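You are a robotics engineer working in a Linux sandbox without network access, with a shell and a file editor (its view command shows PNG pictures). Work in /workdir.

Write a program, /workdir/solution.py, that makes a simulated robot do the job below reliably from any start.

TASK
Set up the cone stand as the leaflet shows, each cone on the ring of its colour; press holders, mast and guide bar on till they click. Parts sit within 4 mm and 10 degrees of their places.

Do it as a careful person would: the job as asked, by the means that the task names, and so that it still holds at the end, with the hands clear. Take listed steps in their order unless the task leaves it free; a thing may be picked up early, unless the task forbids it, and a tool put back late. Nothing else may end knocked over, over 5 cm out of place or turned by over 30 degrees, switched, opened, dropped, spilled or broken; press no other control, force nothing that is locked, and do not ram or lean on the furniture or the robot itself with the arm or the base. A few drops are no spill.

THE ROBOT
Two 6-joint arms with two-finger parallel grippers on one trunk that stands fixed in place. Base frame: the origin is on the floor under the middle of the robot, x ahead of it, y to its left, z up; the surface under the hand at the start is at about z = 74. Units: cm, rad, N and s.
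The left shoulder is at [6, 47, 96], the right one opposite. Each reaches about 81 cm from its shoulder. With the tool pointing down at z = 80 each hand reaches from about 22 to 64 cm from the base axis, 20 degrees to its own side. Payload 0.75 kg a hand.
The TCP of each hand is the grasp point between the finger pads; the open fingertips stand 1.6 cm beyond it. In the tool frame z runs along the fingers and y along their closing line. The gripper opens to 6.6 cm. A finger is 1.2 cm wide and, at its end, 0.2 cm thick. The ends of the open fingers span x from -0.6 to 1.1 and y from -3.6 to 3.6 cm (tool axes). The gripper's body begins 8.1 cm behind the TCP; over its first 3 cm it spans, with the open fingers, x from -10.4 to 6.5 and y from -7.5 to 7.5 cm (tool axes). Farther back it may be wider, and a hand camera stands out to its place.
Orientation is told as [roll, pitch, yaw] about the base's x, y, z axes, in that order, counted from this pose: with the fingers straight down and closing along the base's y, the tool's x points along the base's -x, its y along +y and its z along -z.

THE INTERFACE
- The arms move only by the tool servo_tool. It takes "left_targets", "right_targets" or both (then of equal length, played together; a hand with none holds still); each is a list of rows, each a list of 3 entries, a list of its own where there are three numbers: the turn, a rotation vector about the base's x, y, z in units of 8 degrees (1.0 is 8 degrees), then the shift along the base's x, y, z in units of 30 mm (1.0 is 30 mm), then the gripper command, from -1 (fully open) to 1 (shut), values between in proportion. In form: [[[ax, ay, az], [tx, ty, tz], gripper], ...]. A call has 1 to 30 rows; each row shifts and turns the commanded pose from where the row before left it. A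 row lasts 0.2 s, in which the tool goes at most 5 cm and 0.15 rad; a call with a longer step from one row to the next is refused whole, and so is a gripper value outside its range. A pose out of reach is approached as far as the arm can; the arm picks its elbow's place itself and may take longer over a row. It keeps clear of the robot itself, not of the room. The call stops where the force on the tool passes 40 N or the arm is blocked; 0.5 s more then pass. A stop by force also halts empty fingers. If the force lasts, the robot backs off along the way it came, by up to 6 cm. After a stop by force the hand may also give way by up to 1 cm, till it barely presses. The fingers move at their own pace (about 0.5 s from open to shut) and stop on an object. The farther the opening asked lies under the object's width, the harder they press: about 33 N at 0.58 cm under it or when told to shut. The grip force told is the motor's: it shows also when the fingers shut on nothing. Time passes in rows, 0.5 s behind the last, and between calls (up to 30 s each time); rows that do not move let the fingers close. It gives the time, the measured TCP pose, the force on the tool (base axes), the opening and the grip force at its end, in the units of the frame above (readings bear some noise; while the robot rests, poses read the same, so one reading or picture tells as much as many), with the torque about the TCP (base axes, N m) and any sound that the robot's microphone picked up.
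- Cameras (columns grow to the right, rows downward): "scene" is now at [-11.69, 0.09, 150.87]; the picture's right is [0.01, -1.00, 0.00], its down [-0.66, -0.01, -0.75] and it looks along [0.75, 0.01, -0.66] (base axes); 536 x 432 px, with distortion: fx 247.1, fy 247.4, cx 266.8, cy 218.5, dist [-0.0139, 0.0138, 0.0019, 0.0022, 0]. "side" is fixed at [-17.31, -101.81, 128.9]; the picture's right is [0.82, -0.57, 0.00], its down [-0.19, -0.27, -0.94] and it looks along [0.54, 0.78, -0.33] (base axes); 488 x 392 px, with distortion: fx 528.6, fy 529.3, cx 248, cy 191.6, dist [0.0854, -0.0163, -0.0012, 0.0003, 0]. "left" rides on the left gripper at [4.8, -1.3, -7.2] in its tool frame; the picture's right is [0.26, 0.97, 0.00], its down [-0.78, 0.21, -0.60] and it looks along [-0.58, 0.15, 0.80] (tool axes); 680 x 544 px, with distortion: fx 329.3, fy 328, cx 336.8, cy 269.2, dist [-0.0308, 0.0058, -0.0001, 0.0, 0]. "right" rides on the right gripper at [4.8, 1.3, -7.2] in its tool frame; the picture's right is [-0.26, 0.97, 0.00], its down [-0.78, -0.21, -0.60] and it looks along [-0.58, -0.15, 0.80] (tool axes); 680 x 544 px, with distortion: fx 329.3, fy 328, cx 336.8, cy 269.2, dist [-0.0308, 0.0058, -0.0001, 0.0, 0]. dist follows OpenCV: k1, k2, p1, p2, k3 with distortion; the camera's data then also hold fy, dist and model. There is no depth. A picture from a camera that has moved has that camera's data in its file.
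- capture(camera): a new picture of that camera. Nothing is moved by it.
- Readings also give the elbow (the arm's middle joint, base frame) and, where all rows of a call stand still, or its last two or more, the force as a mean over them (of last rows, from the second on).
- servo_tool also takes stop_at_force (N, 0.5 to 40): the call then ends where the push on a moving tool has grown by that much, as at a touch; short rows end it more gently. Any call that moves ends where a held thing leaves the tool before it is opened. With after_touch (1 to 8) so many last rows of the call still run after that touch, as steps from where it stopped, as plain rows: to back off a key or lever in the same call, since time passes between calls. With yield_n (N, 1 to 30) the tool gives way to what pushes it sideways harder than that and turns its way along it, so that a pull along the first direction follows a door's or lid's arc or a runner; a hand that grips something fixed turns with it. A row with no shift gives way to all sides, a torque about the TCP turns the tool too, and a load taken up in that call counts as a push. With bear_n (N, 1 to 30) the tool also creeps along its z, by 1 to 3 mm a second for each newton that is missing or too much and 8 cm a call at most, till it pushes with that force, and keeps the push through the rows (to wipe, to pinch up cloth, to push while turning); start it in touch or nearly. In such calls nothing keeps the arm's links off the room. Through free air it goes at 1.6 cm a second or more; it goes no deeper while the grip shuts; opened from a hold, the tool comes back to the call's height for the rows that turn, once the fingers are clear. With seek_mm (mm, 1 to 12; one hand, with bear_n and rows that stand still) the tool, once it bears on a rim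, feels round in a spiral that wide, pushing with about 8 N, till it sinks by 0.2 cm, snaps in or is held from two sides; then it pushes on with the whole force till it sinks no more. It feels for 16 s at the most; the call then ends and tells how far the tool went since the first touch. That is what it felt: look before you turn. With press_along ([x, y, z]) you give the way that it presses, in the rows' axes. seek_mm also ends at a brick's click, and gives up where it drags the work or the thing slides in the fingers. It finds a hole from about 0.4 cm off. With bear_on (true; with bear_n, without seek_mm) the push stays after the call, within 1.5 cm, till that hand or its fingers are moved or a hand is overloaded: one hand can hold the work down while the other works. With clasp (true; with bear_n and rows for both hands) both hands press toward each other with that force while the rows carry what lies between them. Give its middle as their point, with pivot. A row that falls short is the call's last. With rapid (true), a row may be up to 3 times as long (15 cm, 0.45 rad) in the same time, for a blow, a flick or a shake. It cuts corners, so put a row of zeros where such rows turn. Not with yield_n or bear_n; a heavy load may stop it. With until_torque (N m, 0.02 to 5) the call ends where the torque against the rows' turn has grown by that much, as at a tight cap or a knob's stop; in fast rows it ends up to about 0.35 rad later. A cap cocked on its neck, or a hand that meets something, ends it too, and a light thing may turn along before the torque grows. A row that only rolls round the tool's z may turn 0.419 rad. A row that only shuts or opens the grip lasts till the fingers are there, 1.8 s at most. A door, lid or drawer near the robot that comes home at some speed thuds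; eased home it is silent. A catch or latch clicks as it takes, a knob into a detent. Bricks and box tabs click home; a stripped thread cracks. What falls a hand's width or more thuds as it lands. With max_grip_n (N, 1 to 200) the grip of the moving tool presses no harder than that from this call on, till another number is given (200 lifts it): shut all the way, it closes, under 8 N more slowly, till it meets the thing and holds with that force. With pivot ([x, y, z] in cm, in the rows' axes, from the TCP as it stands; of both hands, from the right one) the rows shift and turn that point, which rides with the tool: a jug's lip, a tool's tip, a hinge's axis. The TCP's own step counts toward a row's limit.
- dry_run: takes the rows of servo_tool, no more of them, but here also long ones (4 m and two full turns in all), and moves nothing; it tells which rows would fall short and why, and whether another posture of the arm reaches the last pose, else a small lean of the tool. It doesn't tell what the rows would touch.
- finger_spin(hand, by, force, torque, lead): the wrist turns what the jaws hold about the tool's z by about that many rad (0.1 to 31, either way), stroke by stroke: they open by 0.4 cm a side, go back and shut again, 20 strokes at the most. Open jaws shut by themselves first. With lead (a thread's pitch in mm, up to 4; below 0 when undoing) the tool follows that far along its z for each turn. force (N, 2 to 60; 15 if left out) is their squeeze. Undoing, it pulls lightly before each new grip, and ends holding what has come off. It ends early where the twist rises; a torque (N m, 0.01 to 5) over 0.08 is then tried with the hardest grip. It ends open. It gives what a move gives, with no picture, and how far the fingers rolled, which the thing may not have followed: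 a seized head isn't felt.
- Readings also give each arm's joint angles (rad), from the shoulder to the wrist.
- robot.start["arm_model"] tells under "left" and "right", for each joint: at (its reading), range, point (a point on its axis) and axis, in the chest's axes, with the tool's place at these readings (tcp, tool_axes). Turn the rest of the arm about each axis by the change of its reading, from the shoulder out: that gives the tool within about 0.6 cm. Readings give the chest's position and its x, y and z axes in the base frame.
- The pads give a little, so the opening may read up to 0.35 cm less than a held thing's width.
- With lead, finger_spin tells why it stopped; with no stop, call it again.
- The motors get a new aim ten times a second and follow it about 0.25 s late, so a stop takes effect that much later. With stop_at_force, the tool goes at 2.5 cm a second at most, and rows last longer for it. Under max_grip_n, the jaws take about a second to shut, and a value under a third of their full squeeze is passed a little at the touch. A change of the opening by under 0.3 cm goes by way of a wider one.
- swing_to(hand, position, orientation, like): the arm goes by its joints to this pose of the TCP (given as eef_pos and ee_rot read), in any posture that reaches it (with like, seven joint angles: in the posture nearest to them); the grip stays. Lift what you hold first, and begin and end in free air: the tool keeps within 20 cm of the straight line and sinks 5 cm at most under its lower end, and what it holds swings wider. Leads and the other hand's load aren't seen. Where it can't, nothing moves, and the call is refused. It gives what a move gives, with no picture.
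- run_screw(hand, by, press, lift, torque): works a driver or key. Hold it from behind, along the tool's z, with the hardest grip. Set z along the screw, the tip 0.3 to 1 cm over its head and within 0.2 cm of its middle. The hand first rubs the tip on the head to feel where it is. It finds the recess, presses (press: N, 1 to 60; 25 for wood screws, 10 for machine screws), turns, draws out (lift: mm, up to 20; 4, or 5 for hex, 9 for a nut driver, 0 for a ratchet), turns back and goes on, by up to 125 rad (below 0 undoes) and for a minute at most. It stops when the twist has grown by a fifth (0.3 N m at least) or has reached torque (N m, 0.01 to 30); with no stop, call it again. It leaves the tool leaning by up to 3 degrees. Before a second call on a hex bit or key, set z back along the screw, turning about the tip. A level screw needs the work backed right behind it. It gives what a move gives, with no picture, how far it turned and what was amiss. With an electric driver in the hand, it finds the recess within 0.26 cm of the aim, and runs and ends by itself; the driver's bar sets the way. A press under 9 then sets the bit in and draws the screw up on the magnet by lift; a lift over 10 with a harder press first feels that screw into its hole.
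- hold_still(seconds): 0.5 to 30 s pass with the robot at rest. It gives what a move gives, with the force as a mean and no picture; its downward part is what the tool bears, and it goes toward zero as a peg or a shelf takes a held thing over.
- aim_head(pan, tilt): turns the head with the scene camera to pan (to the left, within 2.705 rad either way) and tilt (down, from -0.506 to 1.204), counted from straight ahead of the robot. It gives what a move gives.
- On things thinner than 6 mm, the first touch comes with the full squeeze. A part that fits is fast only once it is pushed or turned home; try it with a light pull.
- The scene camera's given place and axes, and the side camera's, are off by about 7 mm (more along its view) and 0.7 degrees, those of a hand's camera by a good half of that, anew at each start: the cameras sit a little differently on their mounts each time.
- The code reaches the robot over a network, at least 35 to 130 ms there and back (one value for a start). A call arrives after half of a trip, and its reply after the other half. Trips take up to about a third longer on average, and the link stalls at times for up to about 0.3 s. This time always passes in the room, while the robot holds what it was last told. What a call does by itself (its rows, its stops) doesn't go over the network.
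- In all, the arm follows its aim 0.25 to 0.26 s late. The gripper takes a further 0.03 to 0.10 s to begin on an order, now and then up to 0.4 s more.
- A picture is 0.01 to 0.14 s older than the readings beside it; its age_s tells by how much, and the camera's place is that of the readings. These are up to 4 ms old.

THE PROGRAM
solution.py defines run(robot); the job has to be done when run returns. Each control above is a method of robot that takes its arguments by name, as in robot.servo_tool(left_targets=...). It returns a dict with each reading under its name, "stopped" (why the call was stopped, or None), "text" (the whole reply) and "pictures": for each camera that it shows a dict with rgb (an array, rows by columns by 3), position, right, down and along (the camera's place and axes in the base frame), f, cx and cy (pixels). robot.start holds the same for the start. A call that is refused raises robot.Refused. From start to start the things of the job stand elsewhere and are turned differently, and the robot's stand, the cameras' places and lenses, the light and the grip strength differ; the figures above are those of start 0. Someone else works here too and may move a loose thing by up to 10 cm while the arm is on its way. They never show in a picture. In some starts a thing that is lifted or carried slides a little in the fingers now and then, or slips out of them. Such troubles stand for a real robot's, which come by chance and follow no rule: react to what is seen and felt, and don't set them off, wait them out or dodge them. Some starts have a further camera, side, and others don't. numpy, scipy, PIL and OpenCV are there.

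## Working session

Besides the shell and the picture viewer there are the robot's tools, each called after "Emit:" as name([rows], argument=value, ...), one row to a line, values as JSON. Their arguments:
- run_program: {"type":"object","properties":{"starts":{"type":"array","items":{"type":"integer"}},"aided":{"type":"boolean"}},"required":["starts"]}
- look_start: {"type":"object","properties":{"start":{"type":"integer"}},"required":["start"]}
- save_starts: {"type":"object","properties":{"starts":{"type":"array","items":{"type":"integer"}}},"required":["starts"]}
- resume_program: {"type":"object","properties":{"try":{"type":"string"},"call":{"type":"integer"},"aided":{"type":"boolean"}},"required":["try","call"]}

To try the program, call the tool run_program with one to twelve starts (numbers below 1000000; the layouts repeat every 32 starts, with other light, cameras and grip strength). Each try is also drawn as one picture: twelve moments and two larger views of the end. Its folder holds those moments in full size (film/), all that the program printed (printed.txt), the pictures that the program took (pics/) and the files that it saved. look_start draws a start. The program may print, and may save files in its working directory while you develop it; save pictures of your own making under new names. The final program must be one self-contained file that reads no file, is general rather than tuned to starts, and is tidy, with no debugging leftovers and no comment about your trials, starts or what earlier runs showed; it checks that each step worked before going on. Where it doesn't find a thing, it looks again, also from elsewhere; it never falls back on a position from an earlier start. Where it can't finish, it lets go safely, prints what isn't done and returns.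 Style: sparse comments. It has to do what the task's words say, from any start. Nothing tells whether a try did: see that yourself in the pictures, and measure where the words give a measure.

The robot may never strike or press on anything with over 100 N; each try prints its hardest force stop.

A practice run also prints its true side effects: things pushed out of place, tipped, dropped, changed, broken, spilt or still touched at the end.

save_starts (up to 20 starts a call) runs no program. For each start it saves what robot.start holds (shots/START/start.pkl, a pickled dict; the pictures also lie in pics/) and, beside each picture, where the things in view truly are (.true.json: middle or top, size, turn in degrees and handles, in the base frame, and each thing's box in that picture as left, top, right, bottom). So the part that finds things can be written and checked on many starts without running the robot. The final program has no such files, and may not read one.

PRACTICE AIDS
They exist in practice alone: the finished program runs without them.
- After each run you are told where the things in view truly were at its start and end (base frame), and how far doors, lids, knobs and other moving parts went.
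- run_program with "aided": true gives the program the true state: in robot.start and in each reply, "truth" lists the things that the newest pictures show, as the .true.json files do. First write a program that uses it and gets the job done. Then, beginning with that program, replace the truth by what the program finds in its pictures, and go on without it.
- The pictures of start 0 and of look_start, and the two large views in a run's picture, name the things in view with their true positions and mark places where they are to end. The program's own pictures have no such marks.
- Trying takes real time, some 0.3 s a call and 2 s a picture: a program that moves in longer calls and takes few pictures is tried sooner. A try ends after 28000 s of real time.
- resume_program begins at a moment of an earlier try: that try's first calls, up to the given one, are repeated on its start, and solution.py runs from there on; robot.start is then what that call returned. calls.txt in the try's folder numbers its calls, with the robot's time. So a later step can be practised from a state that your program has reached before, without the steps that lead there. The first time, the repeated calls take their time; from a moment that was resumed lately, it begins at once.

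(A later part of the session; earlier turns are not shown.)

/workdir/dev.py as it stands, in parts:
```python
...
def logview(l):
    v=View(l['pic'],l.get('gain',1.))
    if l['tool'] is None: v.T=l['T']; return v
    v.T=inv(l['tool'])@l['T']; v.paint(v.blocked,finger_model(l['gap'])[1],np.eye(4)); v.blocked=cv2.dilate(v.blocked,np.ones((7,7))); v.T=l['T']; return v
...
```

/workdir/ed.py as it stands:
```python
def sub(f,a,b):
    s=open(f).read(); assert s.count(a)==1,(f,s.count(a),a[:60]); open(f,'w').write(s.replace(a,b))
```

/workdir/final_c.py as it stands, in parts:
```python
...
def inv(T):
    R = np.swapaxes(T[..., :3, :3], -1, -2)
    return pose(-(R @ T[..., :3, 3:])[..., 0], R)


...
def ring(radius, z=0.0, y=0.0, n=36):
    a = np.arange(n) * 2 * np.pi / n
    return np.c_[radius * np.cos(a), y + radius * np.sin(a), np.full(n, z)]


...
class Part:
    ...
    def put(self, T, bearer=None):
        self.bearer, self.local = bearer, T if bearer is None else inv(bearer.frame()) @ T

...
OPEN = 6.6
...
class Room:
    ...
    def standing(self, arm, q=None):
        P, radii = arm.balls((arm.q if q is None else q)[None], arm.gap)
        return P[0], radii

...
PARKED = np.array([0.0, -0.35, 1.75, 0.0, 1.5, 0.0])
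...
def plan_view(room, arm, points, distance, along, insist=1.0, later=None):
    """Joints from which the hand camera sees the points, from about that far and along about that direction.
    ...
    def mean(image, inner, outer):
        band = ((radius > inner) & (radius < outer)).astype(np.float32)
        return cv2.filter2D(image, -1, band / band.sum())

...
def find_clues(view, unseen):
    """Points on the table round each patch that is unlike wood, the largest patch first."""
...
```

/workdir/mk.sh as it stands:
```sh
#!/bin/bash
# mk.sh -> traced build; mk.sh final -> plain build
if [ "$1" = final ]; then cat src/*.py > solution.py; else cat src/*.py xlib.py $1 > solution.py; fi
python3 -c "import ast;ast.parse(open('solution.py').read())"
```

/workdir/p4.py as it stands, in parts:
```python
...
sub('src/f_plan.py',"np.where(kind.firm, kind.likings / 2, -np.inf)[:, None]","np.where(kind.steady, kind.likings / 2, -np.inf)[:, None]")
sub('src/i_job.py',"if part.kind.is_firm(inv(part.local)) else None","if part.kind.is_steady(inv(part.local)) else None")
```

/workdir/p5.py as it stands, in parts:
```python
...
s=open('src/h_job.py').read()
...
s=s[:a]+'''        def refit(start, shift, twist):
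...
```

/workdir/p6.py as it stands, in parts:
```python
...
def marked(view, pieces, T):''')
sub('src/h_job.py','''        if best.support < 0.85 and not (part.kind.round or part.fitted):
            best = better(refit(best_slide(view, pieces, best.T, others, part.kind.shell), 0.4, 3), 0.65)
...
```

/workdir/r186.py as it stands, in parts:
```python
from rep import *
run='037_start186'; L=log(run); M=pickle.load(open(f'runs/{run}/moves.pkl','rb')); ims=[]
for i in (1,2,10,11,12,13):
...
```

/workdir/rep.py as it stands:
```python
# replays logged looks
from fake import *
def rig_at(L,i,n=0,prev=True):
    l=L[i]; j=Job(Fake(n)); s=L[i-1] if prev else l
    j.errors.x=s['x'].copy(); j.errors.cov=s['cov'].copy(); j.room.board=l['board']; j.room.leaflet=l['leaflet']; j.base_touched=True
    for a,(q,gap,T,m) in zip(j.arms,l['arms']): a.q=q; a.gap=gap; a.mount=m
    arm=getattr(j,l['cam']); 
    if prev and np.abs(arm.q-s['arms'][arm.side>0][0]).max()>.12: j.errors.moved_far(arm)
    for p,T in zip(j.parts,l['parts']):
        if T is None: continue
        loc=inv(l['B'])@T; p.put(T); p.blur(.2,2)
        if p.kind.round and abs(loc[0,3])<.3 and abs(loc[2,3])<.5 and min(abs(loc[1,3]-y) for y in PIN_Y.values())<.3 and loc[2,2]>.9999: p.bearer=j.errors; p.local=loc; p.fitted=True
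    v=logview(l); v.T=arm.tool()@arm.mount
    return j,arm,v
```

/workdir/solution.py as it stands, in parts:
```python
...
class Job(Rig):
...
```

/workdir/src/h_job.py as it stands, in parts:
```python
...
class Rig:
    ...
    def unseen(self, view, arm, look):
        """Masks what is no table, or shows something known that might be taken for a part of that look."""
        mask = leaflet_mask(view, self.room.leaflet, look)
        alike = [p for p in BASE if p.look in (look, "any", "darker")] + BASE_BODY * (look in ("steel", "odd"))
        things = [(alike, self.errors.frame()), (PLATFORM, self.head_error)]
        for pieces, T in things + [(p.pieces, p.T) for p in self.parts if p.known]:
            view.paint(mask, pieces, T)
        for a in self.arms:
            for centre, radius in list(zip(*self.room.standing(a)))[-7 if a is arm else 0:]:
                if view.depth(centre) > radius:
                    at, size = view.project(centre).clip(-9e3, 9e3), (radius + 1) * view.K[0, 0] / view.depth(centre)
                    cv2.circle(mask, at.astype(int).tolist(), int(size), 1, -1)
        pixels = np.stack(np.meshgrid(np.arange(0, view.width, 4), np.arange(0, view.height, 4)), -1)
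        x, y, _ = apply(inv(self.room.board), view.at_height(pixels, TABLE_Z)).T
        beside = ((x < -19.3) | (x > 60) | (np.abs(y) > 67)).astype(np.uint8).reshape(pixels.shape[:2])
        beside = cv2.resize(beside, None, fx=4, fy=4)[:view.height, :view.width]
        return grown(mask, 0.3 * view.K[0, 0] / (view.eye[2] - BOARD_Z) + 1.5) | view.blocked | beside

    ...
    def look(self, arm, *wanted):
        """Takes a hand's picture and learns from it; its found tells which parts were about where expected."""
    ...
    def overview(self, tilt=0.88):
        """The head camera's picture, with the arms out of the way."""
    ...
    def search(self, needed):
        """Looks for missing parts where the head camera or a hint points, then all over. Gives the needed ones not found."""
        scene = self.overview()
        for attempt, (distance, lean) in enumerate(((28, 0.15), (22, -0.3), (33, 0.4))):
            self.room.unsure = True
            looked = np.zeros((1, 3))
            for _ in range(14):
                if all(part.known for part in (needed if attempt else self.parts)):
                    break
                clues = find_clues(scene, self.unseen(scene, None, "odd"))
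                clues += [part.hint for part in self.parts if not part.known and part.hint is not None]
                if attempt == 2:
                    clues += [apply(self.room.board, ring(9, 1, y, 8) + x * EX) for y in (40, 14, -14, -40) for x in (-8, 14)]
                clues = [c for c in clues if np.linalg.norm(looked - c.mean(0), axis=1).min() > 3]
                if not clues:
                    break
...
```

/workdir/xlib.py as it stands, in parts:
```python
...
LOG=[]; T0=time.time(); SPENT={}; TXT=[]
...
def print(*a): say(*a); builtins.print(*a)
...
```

```bash
cd /workdir && for r in 033_start143 038_start194 030_start28 029_start1; do echo == $r; awk '/\] take /{exit} {print}' runs/$r/trace.txt | cut -c1-120 | tail -22; grep -n -A12 '\] search' runs/$r/trace.txt | sed -n '14,60p' | grep -E 'search|new|look' | cut -c1-110 | head -9; done; cat xlib.py | head -80 | cut -c1-200
```

```text
== 033_start143
  look 1 left base True 1.48 1.9  0.1s
  look 2 left base True 0.04 0.1  0.1s
  look 3 right base True 1.21 3.4  0.1s
  look 4 right base True 0.1 0.3  0.1s
[13 t36 r42] search 
  look 5 scene
  look 6 right base True 0.25 0.3  0.1s
      new hol true [55.8, -34.5, 76.1] tilt 0/1 err [1.53 0.11 0.08]
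      new red true [46.3, -34.1, 79.3] tilt 0/0 err [1.52 0.05 0.11]
  look 7 right base True 0.17 0.3  0.1s
      new gui true [31.4, -1.4, 74.9] tilt 4/4 err [1.26 0.04 0.12]
  look 8 right base True 0.04 0.1 gui+0.98 0.2s
      new hol true [30.3, -27.8, 76.8] tilt 19/19 err [1.3  0.06 0.1 ]
      new yel true [39.9, -19.0, 80.6] tilt 0/0 err [ 1.32  0.1  -0.03]
      new mas true [42.5, 0.6, 76.6] tilt 90/90 err [ 1.3   0.38 -0.32]
  look 9 left base True 0.03 0.0 mas+0.92 0.2s
      new gre true [49.0, 24.3, 80.6] tilt 0/0 err [ 1.14  0.14 -0.08]
  look 10 left base True 0.04 0.1 gre+0.84 0.1s
  look 11 left base True 0.04 0.1 gre+0.84 gui+0.96 0.2s
      new hol true [37.3, 36.0, 76.1] tilt 0/1 err [0.99 0.09 0.04]
      new hol true [35.9, 19.5, 77.4] tilt 0/1 err [1.06 0.14 0.08]
    choose_grip a holder: 5.40 left pinch [-0.   0.   2.2] z [ 0.    0.57 -0.82] toolz [ 0.04  0.58 -0.81]
116:[116 t270 r374] search 
117-  look 28 scene
118-  look 29 left base None 0.0 0.0 gre+0.83 0.1s
119-      new blu true [57.2, 34.9, 79.3] tilt 0/0 err [ 1.04  0.2  -0.05]
122-  look 30 left base None 0.0 0.0 gre+0.71 blu+0.89 0.2s
127-  look 31 left base True 0.02 0.1 gre+0.81 blu+0.71 gui+0.73 1.4s
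== 038_start194
[0 t0 r0] find_base 
  look 0 scene
  look 1 left base True 1.49 1.4  0.2s
      new hol true [50.8, 21.5, 77.4] tilt 0/0 err [-1.21 -0.46  0.25]
      new mas true [42.5, -4.4, 76.6] tilt 90/90 err [-1.2  -0.49 -0.17]
  look 2 left base True 0.15 0.4 mas+0.95 0.1s
  look 3 right base True 0.81 2.8 mas+0.99 0.2s
  look 4 right base True 0.15 0.3 mas+1.00 0.5s
[13 t33 r35] search 
  look 5 scene
  look 6 right base None 0.0 0.0  0.0s
      new hol true [42.8, -40.2, 76.1] tilt 0/0 err [-0.38 -0.42  0.07]
      new hol true [51.8, -40.8, 76.1] tilt 0/1 err [-0.36 -0.45  0.02]
      new red true [30.1, -43.4, 76.3] tilt 96/96 err [-0.34 -0.37 -0.11]
  look 7 right base True 0.19 0.3 mas+0.94 0.2s
      new hol true [41.0, 32.2, 76.1] tilt 0/1 err [-0.59 -0.21  0.05]
      new gre true [51.0, 30.9, 79.3] tilt 0/1 err [-0.66 -0.27  0.06]
      new blu true [59.7, 21.8, 80.6] tilt 0/1 err [-0.62 -0.12  0.03]
      new gui true [33.8, -13.4, 76.1] tilt 0/1 err [-0.53 -0.02  0.06]
    choose_grip a holder: 5.38 left pinch [0.  0.  2.2] z [ 0.41  0.41 -0.82] toolz [ 0.38  0.43 -0.82]
70:[64 t147 r166] search 
71-  look 17 scene
72-  look 18 right base None 0.0 0.0 red+0.90 gui+0.95 0.2s
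73-      new hol true [39.9, -47.7, 76.1] tilt 0/0 err [-0.25 -0.23  0.08]
74-  look 19 right base None 0.0 0.0  0.0s
75-      new yel true [70.3, -31.5, 76.3] tilt 96/96 err [-0.55 -0.09 -0.02]
78-  look 20 right base None 0.0 0.0 hol+0.89 red+0.80 0.2s
== 030_start28
[0 t0 r0] find_base 
  look 0 scene
  look 1 left base True 0.69 1.5  0.1s
      new hol true [51.9, -11.3, 77.4] tilt 0/0 err [0.81 0.27 0.05]
      new hol true [61.9, 40.0, 77.4] tilt 0/1 err [0.63 0.19 0.05]
      new gre true [54.5, 31.4, 80.6] tilt 0/0 err [ 0.7   0.2  -0.01]
  look 2 left base True 0.03 0.2 gre+1.00 0.2s
  look 3 right base True 0.58 2.8 hol+0.90 0.3s
      new mas true [42.5, 10.6, 76.6] tilt 90/91 err [ 0.2   0.17 -0.16]
  look 4 right base True 0.07 0.5 mas+0.98 1.1s
[13 t36 r48] search 
  look 5 scene
  look 6 right base True 0.13 0.2 mas+0.99 0.3s
      new hol true [38.5, 33.4, 77.4] tilt 0/1 err [ 0.1  0.1 -0. ]
      new blu true [50.2, 45.7, 79.3] tilt 0/0 err [0.06 0.09 0.03]
      new gui true [31.6, 12.8, 74.9] tilt 0/2 err [ 0.22  0.25 -0.21]
  look 7 right base True 0.06 0.1 mas+0.93 gui+0.88 0.5s
      new hol true [32.8, -7.0, 77.4] tilt 0/0 err [0.16 0.24 0.02]
      new red true [44.5, -24.1, 79.3] tilt 0/0 err [0.17 0.23 0.01]
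    choose_grip a holder: 5.31 right pinch [-0.   0.   2.2] z [ 0.    0.57 -0.82] toolz [ 0.05  0.57 -0.82]
47:[42 t106 r165] search 
48-  look 13 scene
49-  look 14 right base None 0.0 0.0  0.1s
50-      new yel true [70.4, -16.3, 76.4] tilt 96/95 err [ 0.3   0.23 -0.23]
53-  look 15 left base True 0.03 0.0 hol+0.82 hol+0.81 gre+0.78 blu+1.00 gui+0.86 2.3s
58-  look 16 left base True 0.11 0.1 hol+0.77 hol+0.85 gre+0.71 0.8s
63:[59 t152 r221] search 
64-  look 17 scene
65-  look 18 left base True 0.04 0.1 gre+0.90 blu+0.91 mas+0.93 0.5s
== 029_start1
[0 t0 r0] find_base 
  look 0 scene
  look 1 left base True 0.77 1.6  0.1s
      new hol true [40.7, 11.3, 77.4] tilt 0/1 err [0.28 0.43 0.15]
      new gre true [46.6, 24.7, 79.3] tilt 0/0 err [0.25 0.46 0.12]
      new mas true [32.5, -9.4, 76.6] tilt 90/90 err [ 0.49  0.27 -0.13]
  look 2 left base True 0.28 0.5 mas+0.96 0.7s
  look 3 right base True 0.55 1.0 mas+0.94 0.2s
      new hol true [46.7, -43.5, 76.1] tilt 0/0 err [0.31 0.11 0.22]
      new hol true [28.1, 9.6, 77.4] tilt 0/1 err [0.36 0.03 0.03]
  look 4 right base True 0.36 0.3 mas+0.99 0.7s
[13 t33 r41] search 
  look 5 scene
  look 6 right base True 0.09 0.2 hol+0.90 mas+0.91 0.4s
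      new yel true [62.1, -34.6, 76.4] tilt 96/95 err [ 0.68  0.17 -0.16]
      new gui true [26.7, -9.5, 76.3] tilt 0/1 err [0.33 0.3  0.02]
  look 7 right base True 0.07 0.1  0.2s
      new hol true [35.4, -44.7, 76.1] tilt 0/0 err [0.31 0.27 0.07]
      new red true [31.9, -34.9, 80.6] tilt 0/0 err [0.33 0.25 0.03]
  look 8 left base None 0.0 0.0 hol+0.81 gre+0.76 mas+0.93 gui+0.66 1.9s
    choose_grip the mast: 3.64 right pinch [ 0.   0.  16.5] z [-0.   -0.97 -0.26] toolz [ 0.04  0.26 -0.97]
33:[36 t91 r111] search 
34-  look 11 scene
35-  look 12 right base True 0.02 0.0 gui+0.84 0.2s
36-      new mas true [35.4, -9.8, 76.0] tilt 91/91 err [ 0.29  0.35 -0.2 ]
37-  look 13 left base None 0.0 0.0 hol+0.92 gre+0.75 mas+0.98 gui+0.68 1.1s
39-  look 14 right base True 0.05 0.1 mas+0.99 gui+0.59 3.0s
45:[50 t134 r157] search 
46-  look 15 scene
47-  look 16 left base True 0.06 0.1 hol+0.89 gre+0.76 0.3s


import pickle, time, traceback, builtins
np.set_printoptions(precision=2,suppress=True,linewidth=170)
LOG=[]; T0=time.time(); SPENT={}; TXT=[]
def say(*a): TXT.append(' '.join(map(str,a)))
def print(*a): say(*a); builtins.print(*a)
class Spy:
    def __init__(s,r): s._r=r; s.start=r.start; s.Refused=r.Refused; s.last=r.start.get('truth') or []; s.cap=None; s.n=0; s.clock=0; s.fmax=0; s.F={}; s.resets={'left':0,'right':0}; s.cmd={h:pose(r.s
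    def __getattr__(s,n):
        f=getattr(s._r,n)
        def g(**k):
            t=time.time(); rep=f(**k); s.last=rep.get('truth') or s.last; s.n+=1; SPENT[n]=SPENT.get(n,0)+time.time()-t; s.clock=rep.get('clock',s.clock)
            if n=='capture': s.cap=rep
            for h in s.cmd:
                for rv,tv,_ in k.get(h+'_targets',()): s.cmd[h]=nudge(s.cmd[h],np.r_[np.array(tv)*3,np.array(rv)*8*DEG])
                if h+'_targets' in k and (rep.get('stopped') or any('out of reach' in key for key in rep)): s.resets[h]+=1
            for h in ('left','right'):
                if h+'_contact_force' in rep: s.F[h]=rep[h+'_contact_force']; s.fmax=max(s.fmax,np.linalg.norm(rep[h+'_contact_force']))
            if rep.get('heard') or rep.get('stopped'): say('    >> heard',rep.get('heard'),'stopped',rep.get('stopped'))
            if any('out of reach' in key for key in rep): say('    >> out of reach')
            return rep
        return g
def tr(rig,name,near=None):
    c=[t for t in rig.robot.last if name in t['name']]
    if not c: return None
    t=c[0] if near is None else min(c,key=lambda t:np.linalg.norm(np.array(t['centre'])-near))
    return t['centre'],t['tilt'],t['yaw']
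def trp(rig,part):
    if not part.known: return 'unknown'
    n,m={HOLDER_KIND:('holder',2.1),CONE_KIND:('overlock',5.3),MAST_KIND:('mast',12.6),BAR_KIND:('bar',.85)}[part.kind]
    c=apply(part.T,[0,0,m]); t=tr(rig,n,c); b=tr(rig,'stand base'); tilt=round(np.degrees(angle(part.T[:3,2],EZ)))
    if not t: return f'est {c} tilt {tilt}'
    s=f'true {t[0]} tilt {t[1]}/{tilt} err {c-t[0]}'
    return s+(f' base {b[0][:2]} {b[2]} err {rig.errors.x[:2]-b[0][:2]}' if b else '')
def short(p): return p.name.split()[1][:3]
def snap(self,arm,v,cam):
    LOG.append(dict(cam=cam,pic=dict(self.robot.cap['pictures'][cam]),T=v.T,gain=v.gain,tool=arm and arm.tool(),gap=arm and arm.gap,truth=self.robot.last,B=self.errors.frame(),
        parts=[p.T if p.known else None for p in self.parts],arms=[(a.q,a.gap,a.tool(),a.mount) for a in self.arms],x=self.errors.x.copy(),cov=self.errors.cov.copy(),board=self.room.board,leaflet=self
_look=Rig.look; _measure=Rig.measure; _search_model=search_model; FITS=[]
def search_model(*a):
    f=_search_model(*a); FITS.append(f); return f
def measure(self,part,view,arm,*doubts):
    FITS.clear(); r=_measure(self,part,view,arm,*doubts)
    if part.fitted and FITS: say("        seated",short(part),r,[round(f.support,2) for f in FITS],trp(self,part))
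    if r is not None:
        f=max(FITS,key=lambda f:f.support); self.told.append(f"{short(part)}{'+' if r else '-' if part.known else ' LOST'}{f.support:.2f}"[:-3].replace('0.','')+f'{f.support:.2f}'[1:])
    return r
def look(self,arm,*wanted):
    W=arm.tool(); t0=time.process_time(); self.told=[]; before=[(p.T if p.known else None,p.cov) for p in self.parts]; v=_look(self,arm,*wanted); m=between(W,arm.tool())
    say('  look',len(LOG),arm.name,'base',v.base,np.linalg.norm(m[:3]).round(2),np.degrees(np.linalg.norm(m[3:])).round(1),' '.join(self.told),f'{time.process_time()-t0:.1f}s')
    for p in self.parts:
        if p in wanted or p.bearer in self.arms: say('       ',short(p),trp(self,p))
    snap(self,arm,v,arm.name); LOG[-1]['before']=before
    return v
Rig.look=look; Rig.measure=measure
_overview=Rig.overview
def overview(self,*a):
    v=_overview(self,*a); say('  look',len(LOG),'scene'); snap(self,None,v,'scene'); return v
Rig.overview=overview
_identify=Rig.identify
def identify(self,view,arm):
    old=[p for p in self.parts if p.known]; _identify(self,view,arm)
    for p in self.parts:
        if p.known and p not in old: say('      new',short(p),trp(self,p).split(' base')[0])
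Rig.identify=identify
def trace(cls,name,after=None):
    f=getattr(cls,name)
    def g(self,*a,**k):
        d=' '.join(x.name for x in a if hasattr(x,'name'))
        if not after: say(f'[{self.robot.n} t{self.robot.clock:.0f} r{time.time()-T0:.0f}] {name} {d}')
        try: r=f(self,*a,**k)
        except Trouble: raise
        except Exception:
            if name=='step': say(traceback.format_exc(limit=-3))
            raise
        if after:
            s=after(self,r,*a)
            if s: say(f'    {name} {d}:',s)
        return r
```

```bash
cd /workdir && for f in runs/03[1238]*/trace.txt runs/027*/trace.txt runs/028*/trace.txt; do grep -B1 -H 'LOST' $f | grep -v '^--' | cut -c6-150; done | grep -E 'LOST|take' | sed 's/trace.txt//' | head -70
```

```text
032_start102/-[68 t177 r207] take right a holder
032_start102/:  look 19 right base None 0.0 0.0 hol LOST0.05 red+0.69 0.4s
032_start110/-[150 t349 r442] take left the red cone
032_start110/:  look 36 left base True 0.04 0.1 yel+0.67 red LOST0.16 mas+0.98 0.6s
033_start133/-[50 t133 r198] take left a holder
033_start133/:  look 16 left base None 0.0 0.0 hol+0.81 mas+0.76 gui LOST0.64 1.4s
033_start134/-[67 t172 r247] take right a holder
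033_start134/:  look 18 right base None 0.0 0.0 hol LOST0.22 red+0.61 0.5s
033_start135/-[31 t83 r121] take left a holder
033_start135/:  look 13 left base None 0.0 0.0 hol LOST0.08 hol-0.38 gre+0.74 blu+0.58 gui+1.00 0.7s
033_start138/-[48 t124 r185] take right a holder
033_start138/:  look 15 right base None 0.0 0.0 hol LOST0.06 mas+0.97 gui+0.85 0.4s
033_start141/-[74 t178 r261] take left a holder
033_start141/:  look 20 left base False 0.0 0.0 hol LOST0.25 gre+0.70 blu+0.69 0.7s
038_start194/-[62 t141 r160] take right a holder
038_start194/:  look 16 right base None 0.0 0.0 hol LOST0.07 red+0.85 0.4s
038_start200/-[115 t270 r324] take left the blue cone
038_start200/:  look 28 left base None 0.0 0.0 gre+0.49 blu LOST0.07 0.6s
038_start209/-[47 t117 r135] take left a holder
038_start209/:  look 14 left base None 0.0 0.0 hol+0.93 hol LOST0.20 gre+0.50 0.5s
027_start55/-[52 t129 r161] take right a holder
027_start55/:  look 16 right base None 0.0 0.0 hol LOST0.13 0.4s
028_start65/-[48 t117 r163] take right a holder
028_start65/:  look 15 right base True 0.05 0.1 hol LOST0.12 hol+0.98 yel+0.77 0.5s
028_start82/-[71 t166 r240] take right a holder
028_start82/:  look 19 right base True 0.21 0.5 hol LOST0.12 yel+0.88 0.5s
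028_start88/-[70 t168 r243] take right a holder
028_start88/:  look 19 right base None 0.0 0.0 hol LOST0.05 mas+1.00 gui+0.67 1.6s
028_start92/:  look 13 left base True 0.08 0.1 hol+0.96 gre LOST0.00 blu LOST0.21 0.4s
```

```bash
cd /workdir && cat > r28.py <<'E'
from rep import *
for run,i in (('030_start28',7),('038_start194',7),('033_start143',11),('029_start1',8),('037_start186',10)):
    L=log(run); j,arm,v=rig_at(L,i,0,False)
    j2,_,_=rig_at(L,i,0,False)
    k=max(n for n in range(i) if L[n]['cam']=='scene'); s=logview(L[k])
    j.head_error=s.T@inv(s.read)
    # add parts known after this look
    for p,T in zip(j.parts,L[i+1]['parts']):
        if T is not None and not p.known: p.put(T)
    for a in j.arms: a.q=PARKED.copy()
    cl=find_clues(s,j.unseen(s,None,'odd'))
    print(run,[p.name for p in j.parts if not p.known],[(c.mean(0).round(0)[:2],len(c)) for c in cl])
    for c in cl[:4]:
        pts=np.r_[c,1.3*c-.3*c.mean(0),ring(4,n=8)+c.mean(0)]; a=j.left if c[:,1].mean()>j.errors.x[1] else j.right; a.opening=OPEN
        print('   ',[plan_view(j.room,a,pts,d,np.array([l,.2*a.side,-1])) is not None for d,l in ((28,.15),(22,-.3),(33,.4))])
E
python3 r28.py 2>&1 | tail -30
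```

```text
030_start28 ['the yellow cone'] [(array([ 72., -16.]), 24)]
    [True, True, True]
038_start194 ['the yellow cone'] [(array([ 70., -31.]), 24)]
    [True, True, True]
033_start143 ['the blue cone'] [(array([60., 37.]), 24)]
    [True, True, True]
029_start1 ['the blue cone'] [(array([40., 26.]), 24)]
    [True, True, True]
037_start186 ['the green cone', 'the guide bar'] [(array([29., 11.]), 24), (array([44., 31.]), 24), (array([ 31., -25.]), 24)]
    [True, True, True]
    [True, True, True]
    [True, True, True]
```

```bash
cd /workdir && cp -r src src_old13 && python3 - <<'E'
from ed import sub
sub('src/h_job.py',"""            for centre, radius in list(zip(*self.room.standing(a)))[-7 if a is arm else 0:]:""",
"""            for centre, radius in list(zip(*self.room.standing(a, None if arm else PARKED)))[-7 if a is arm else 0:]:""")
sub('src/h_job.py','''        """Masks what is no table, or shows something known that might be taken for a part of that look."""''',
'''        """Masks what is no table, or is known and might be taken for a part of that look. No arm means an overview."""''')
sub('src/h_job.py',"""                if all(part.known for part in (needed if attempt else self.parts)):""",
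"""                if all(part.known for part in self.parts):""")
sub('src/i_job.py',"""        if not part.known:
            return False
        goal = part.T @ grip
""","""        if not part.known:
            return False
        if self.room.unsure and not (giver or part.mishaps):
            part.mishaps += 1
            return False
        goal = part.T @ grip
""")
E
cat drop.py | head -30 | cut -c1-200; sed -n 80,140p xlib.py | cut -c1-220
```

```text
# dev: lets go of some parts on the way, to practise finding and fetching them again
PATIENCE=7; _follow=Arm.follow; DROPS={}; RNG=[]
def follow(a,path,free=True):
    p=a.load
    if not RNG: RNG.append(np.random.default_rng(int(abs(a.robot.start['left_eef_pos'][0])*1e4)+int(abs(a.robot.start['right_eef_pos'][1])*1e2)))
    g=RNG[0]
    if p is not None and p not in DROPS: DROPS[p]=g.choice([0,1,2],p=[.4,.3,.3] if not p.kind.round else [.7,.1,.2])
    if p is None or not DROPS[p] or not free or a.other.load is p: return _follow(a,path,free)
    DROPS[p]-=1
    if DROPS[p]: return _follow(a,path,free)
    k=int(g.integers(max(len(path)//4,1),len(path)+1)); _follow(a,path[:k],free); say('    DROP',p.name,p.middle); a.grip(p.kind.wide); a.grip(0)
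    return _follow(a,path[k:] if k<len(path) else path[-1:],free)
Arm.follow=follow
        return r
    setattr(cls,name,g)
def held(s,r,arm,*a):
    near=arm.load and arm.load.seat is not None and np.linalg.norm(s.offset(arm.load))<7
    return f"F {s.robot.F[arm.name]} gap {arm.gap}"+(f' off {s.offset(arm.load)} '+(trp(s,arm.load) if s.robot.last else '') if near else '')
for n in ('shove','take','hand_over','insert','set_down','search','find_base','inspect','review','finish'): trace(Job,n)
for n in ('slide','lower','press'): trace(Job,n,held)
trace(Job,'step',lambda s,r:'')
trace(Job,'choose_grip',lambda s,r,p:r and f'{r[0]:.2f} {r[1].name} pinch {apply(r[2],PINCH)} z {r[2][:3,2]} toolz {(p.T@r[2])[:3,2]}')
STATES=[]; _step=Job.step; AK=('aim','play','sag','drive_cov','opening','gain','mount'); PK=('local','cov','seat','fitted','mishaps'); JK=('head_error','head_gain','base_touched','base_lost')
def step(j):
    ix=lambda p:None if p is None else j.parts.index(p); B=[None,j.left,j.right,j.errors]
    STATES.append(copy.deepcopy(dict(call=j.robot.n,x=j.errors.x,cov=j.errors.cov,arms=[({k:getattr(a,k) for k in AK},ix(a.load)) for a in j.arms],parts=[({k:getattr(p,k) for k in PK},B.index(p.bearer)) for p in j.parts]
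        room=(j.room.board,j.room.leaflet,j.room.unsure),job={k:getattr(j,k) for k in JK},current=ix(j.current),offered=ix(j.offered))))
    return _step(j)
Job.step=step
def restore(j,s):
    px=lambda i:None if i is None else j.parts[i]; B=[None,j.left,j.right,j.errors]
    j.errors.x,j.errors.cov=s['x'],s['cov']; j.room.board,j.room.leaflet,j.room.unsure=s['room']; vars(j).update(s['job']); j.current=px(s['current']); j.offered=px(s['offered'])
    for a,(d,l) in zip(j.arms,s['arms']): vars(a).update(d); a.load=px(l)
    for p,(d,b) in zip(j.parts,s['parts']): vars(p).update(d); p.bearer=B[b]
RESUME=None; MOVES=[]; _ld=Arm.learn_drive; _push=Arm.push
def learn_drive(a,miss,way):
    MOVES.append(dict(side=a.side,call=a.robot.n,q=a.q.copy(),miss=miss,way=way,sag=a.sag,play=a.play,aim=a.aim.copy(),load=a.load and a.load.name,cmd=a.robot.cmd[a.name].copy(),resets=a.robot.resets[a.name],J=a.jacobian
def push(a,q,force,point):
    z=a.tool()[:3,3]; r=_push(a,q,force,point); say(f'    push {force}: F {a.robot.F[a.name]} moved {a.tool()[:3,3]-z}'); return r
Arm.learn_drive=learn_drive; Arm.push=push
_init=Job.__init__
def init(j,robot):
    _init(j,robot)
    if RESUME:
        restore(j,pickle.loads(RESUME)); j.calibrate=lambda arm:None; robot.n=pickle.loads(RESUME)['call']
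Job.__init__=init
_run=run
def run(robot):
    spy=Spy(robot)
    try: _run(spy)
    finally:
        for l in LOG: l['pic']['rgb']=cv2.imencode('.png',np.asarray(l['pic']['rgb']))[1]
        pickle.dump(LOG,open('log.pkl','wb')); pickle.dump(STATES,open('states.pkl','wb')); pickle.dump(MOVES,open('moves.pkl','wb')); print(f'sim {spy.clock:.0f} real {time.time()-T0:.0f} cpu {time.process_time():.0f} l
```

```bash
cd /workdir && cat > srch.py <<'E'


# dev: stops at the first pick
class Done(BaseException): pass
def pick(j,part):
    print('unknown',[p.name for p in j.parts if not p.known],'looks',len(LOG)); raise Done
Job.pick=pick
_work=Job.work
def work(j):
    try: _work(j)
    except Done: pass
Job.work=work; Job.finish=lambda j:None
E
./mk.sh srch.py; md5sum solution.py
```

```text
9b5f6ffcfdb73cc10335d2ef8fd3d586  solution.py
```

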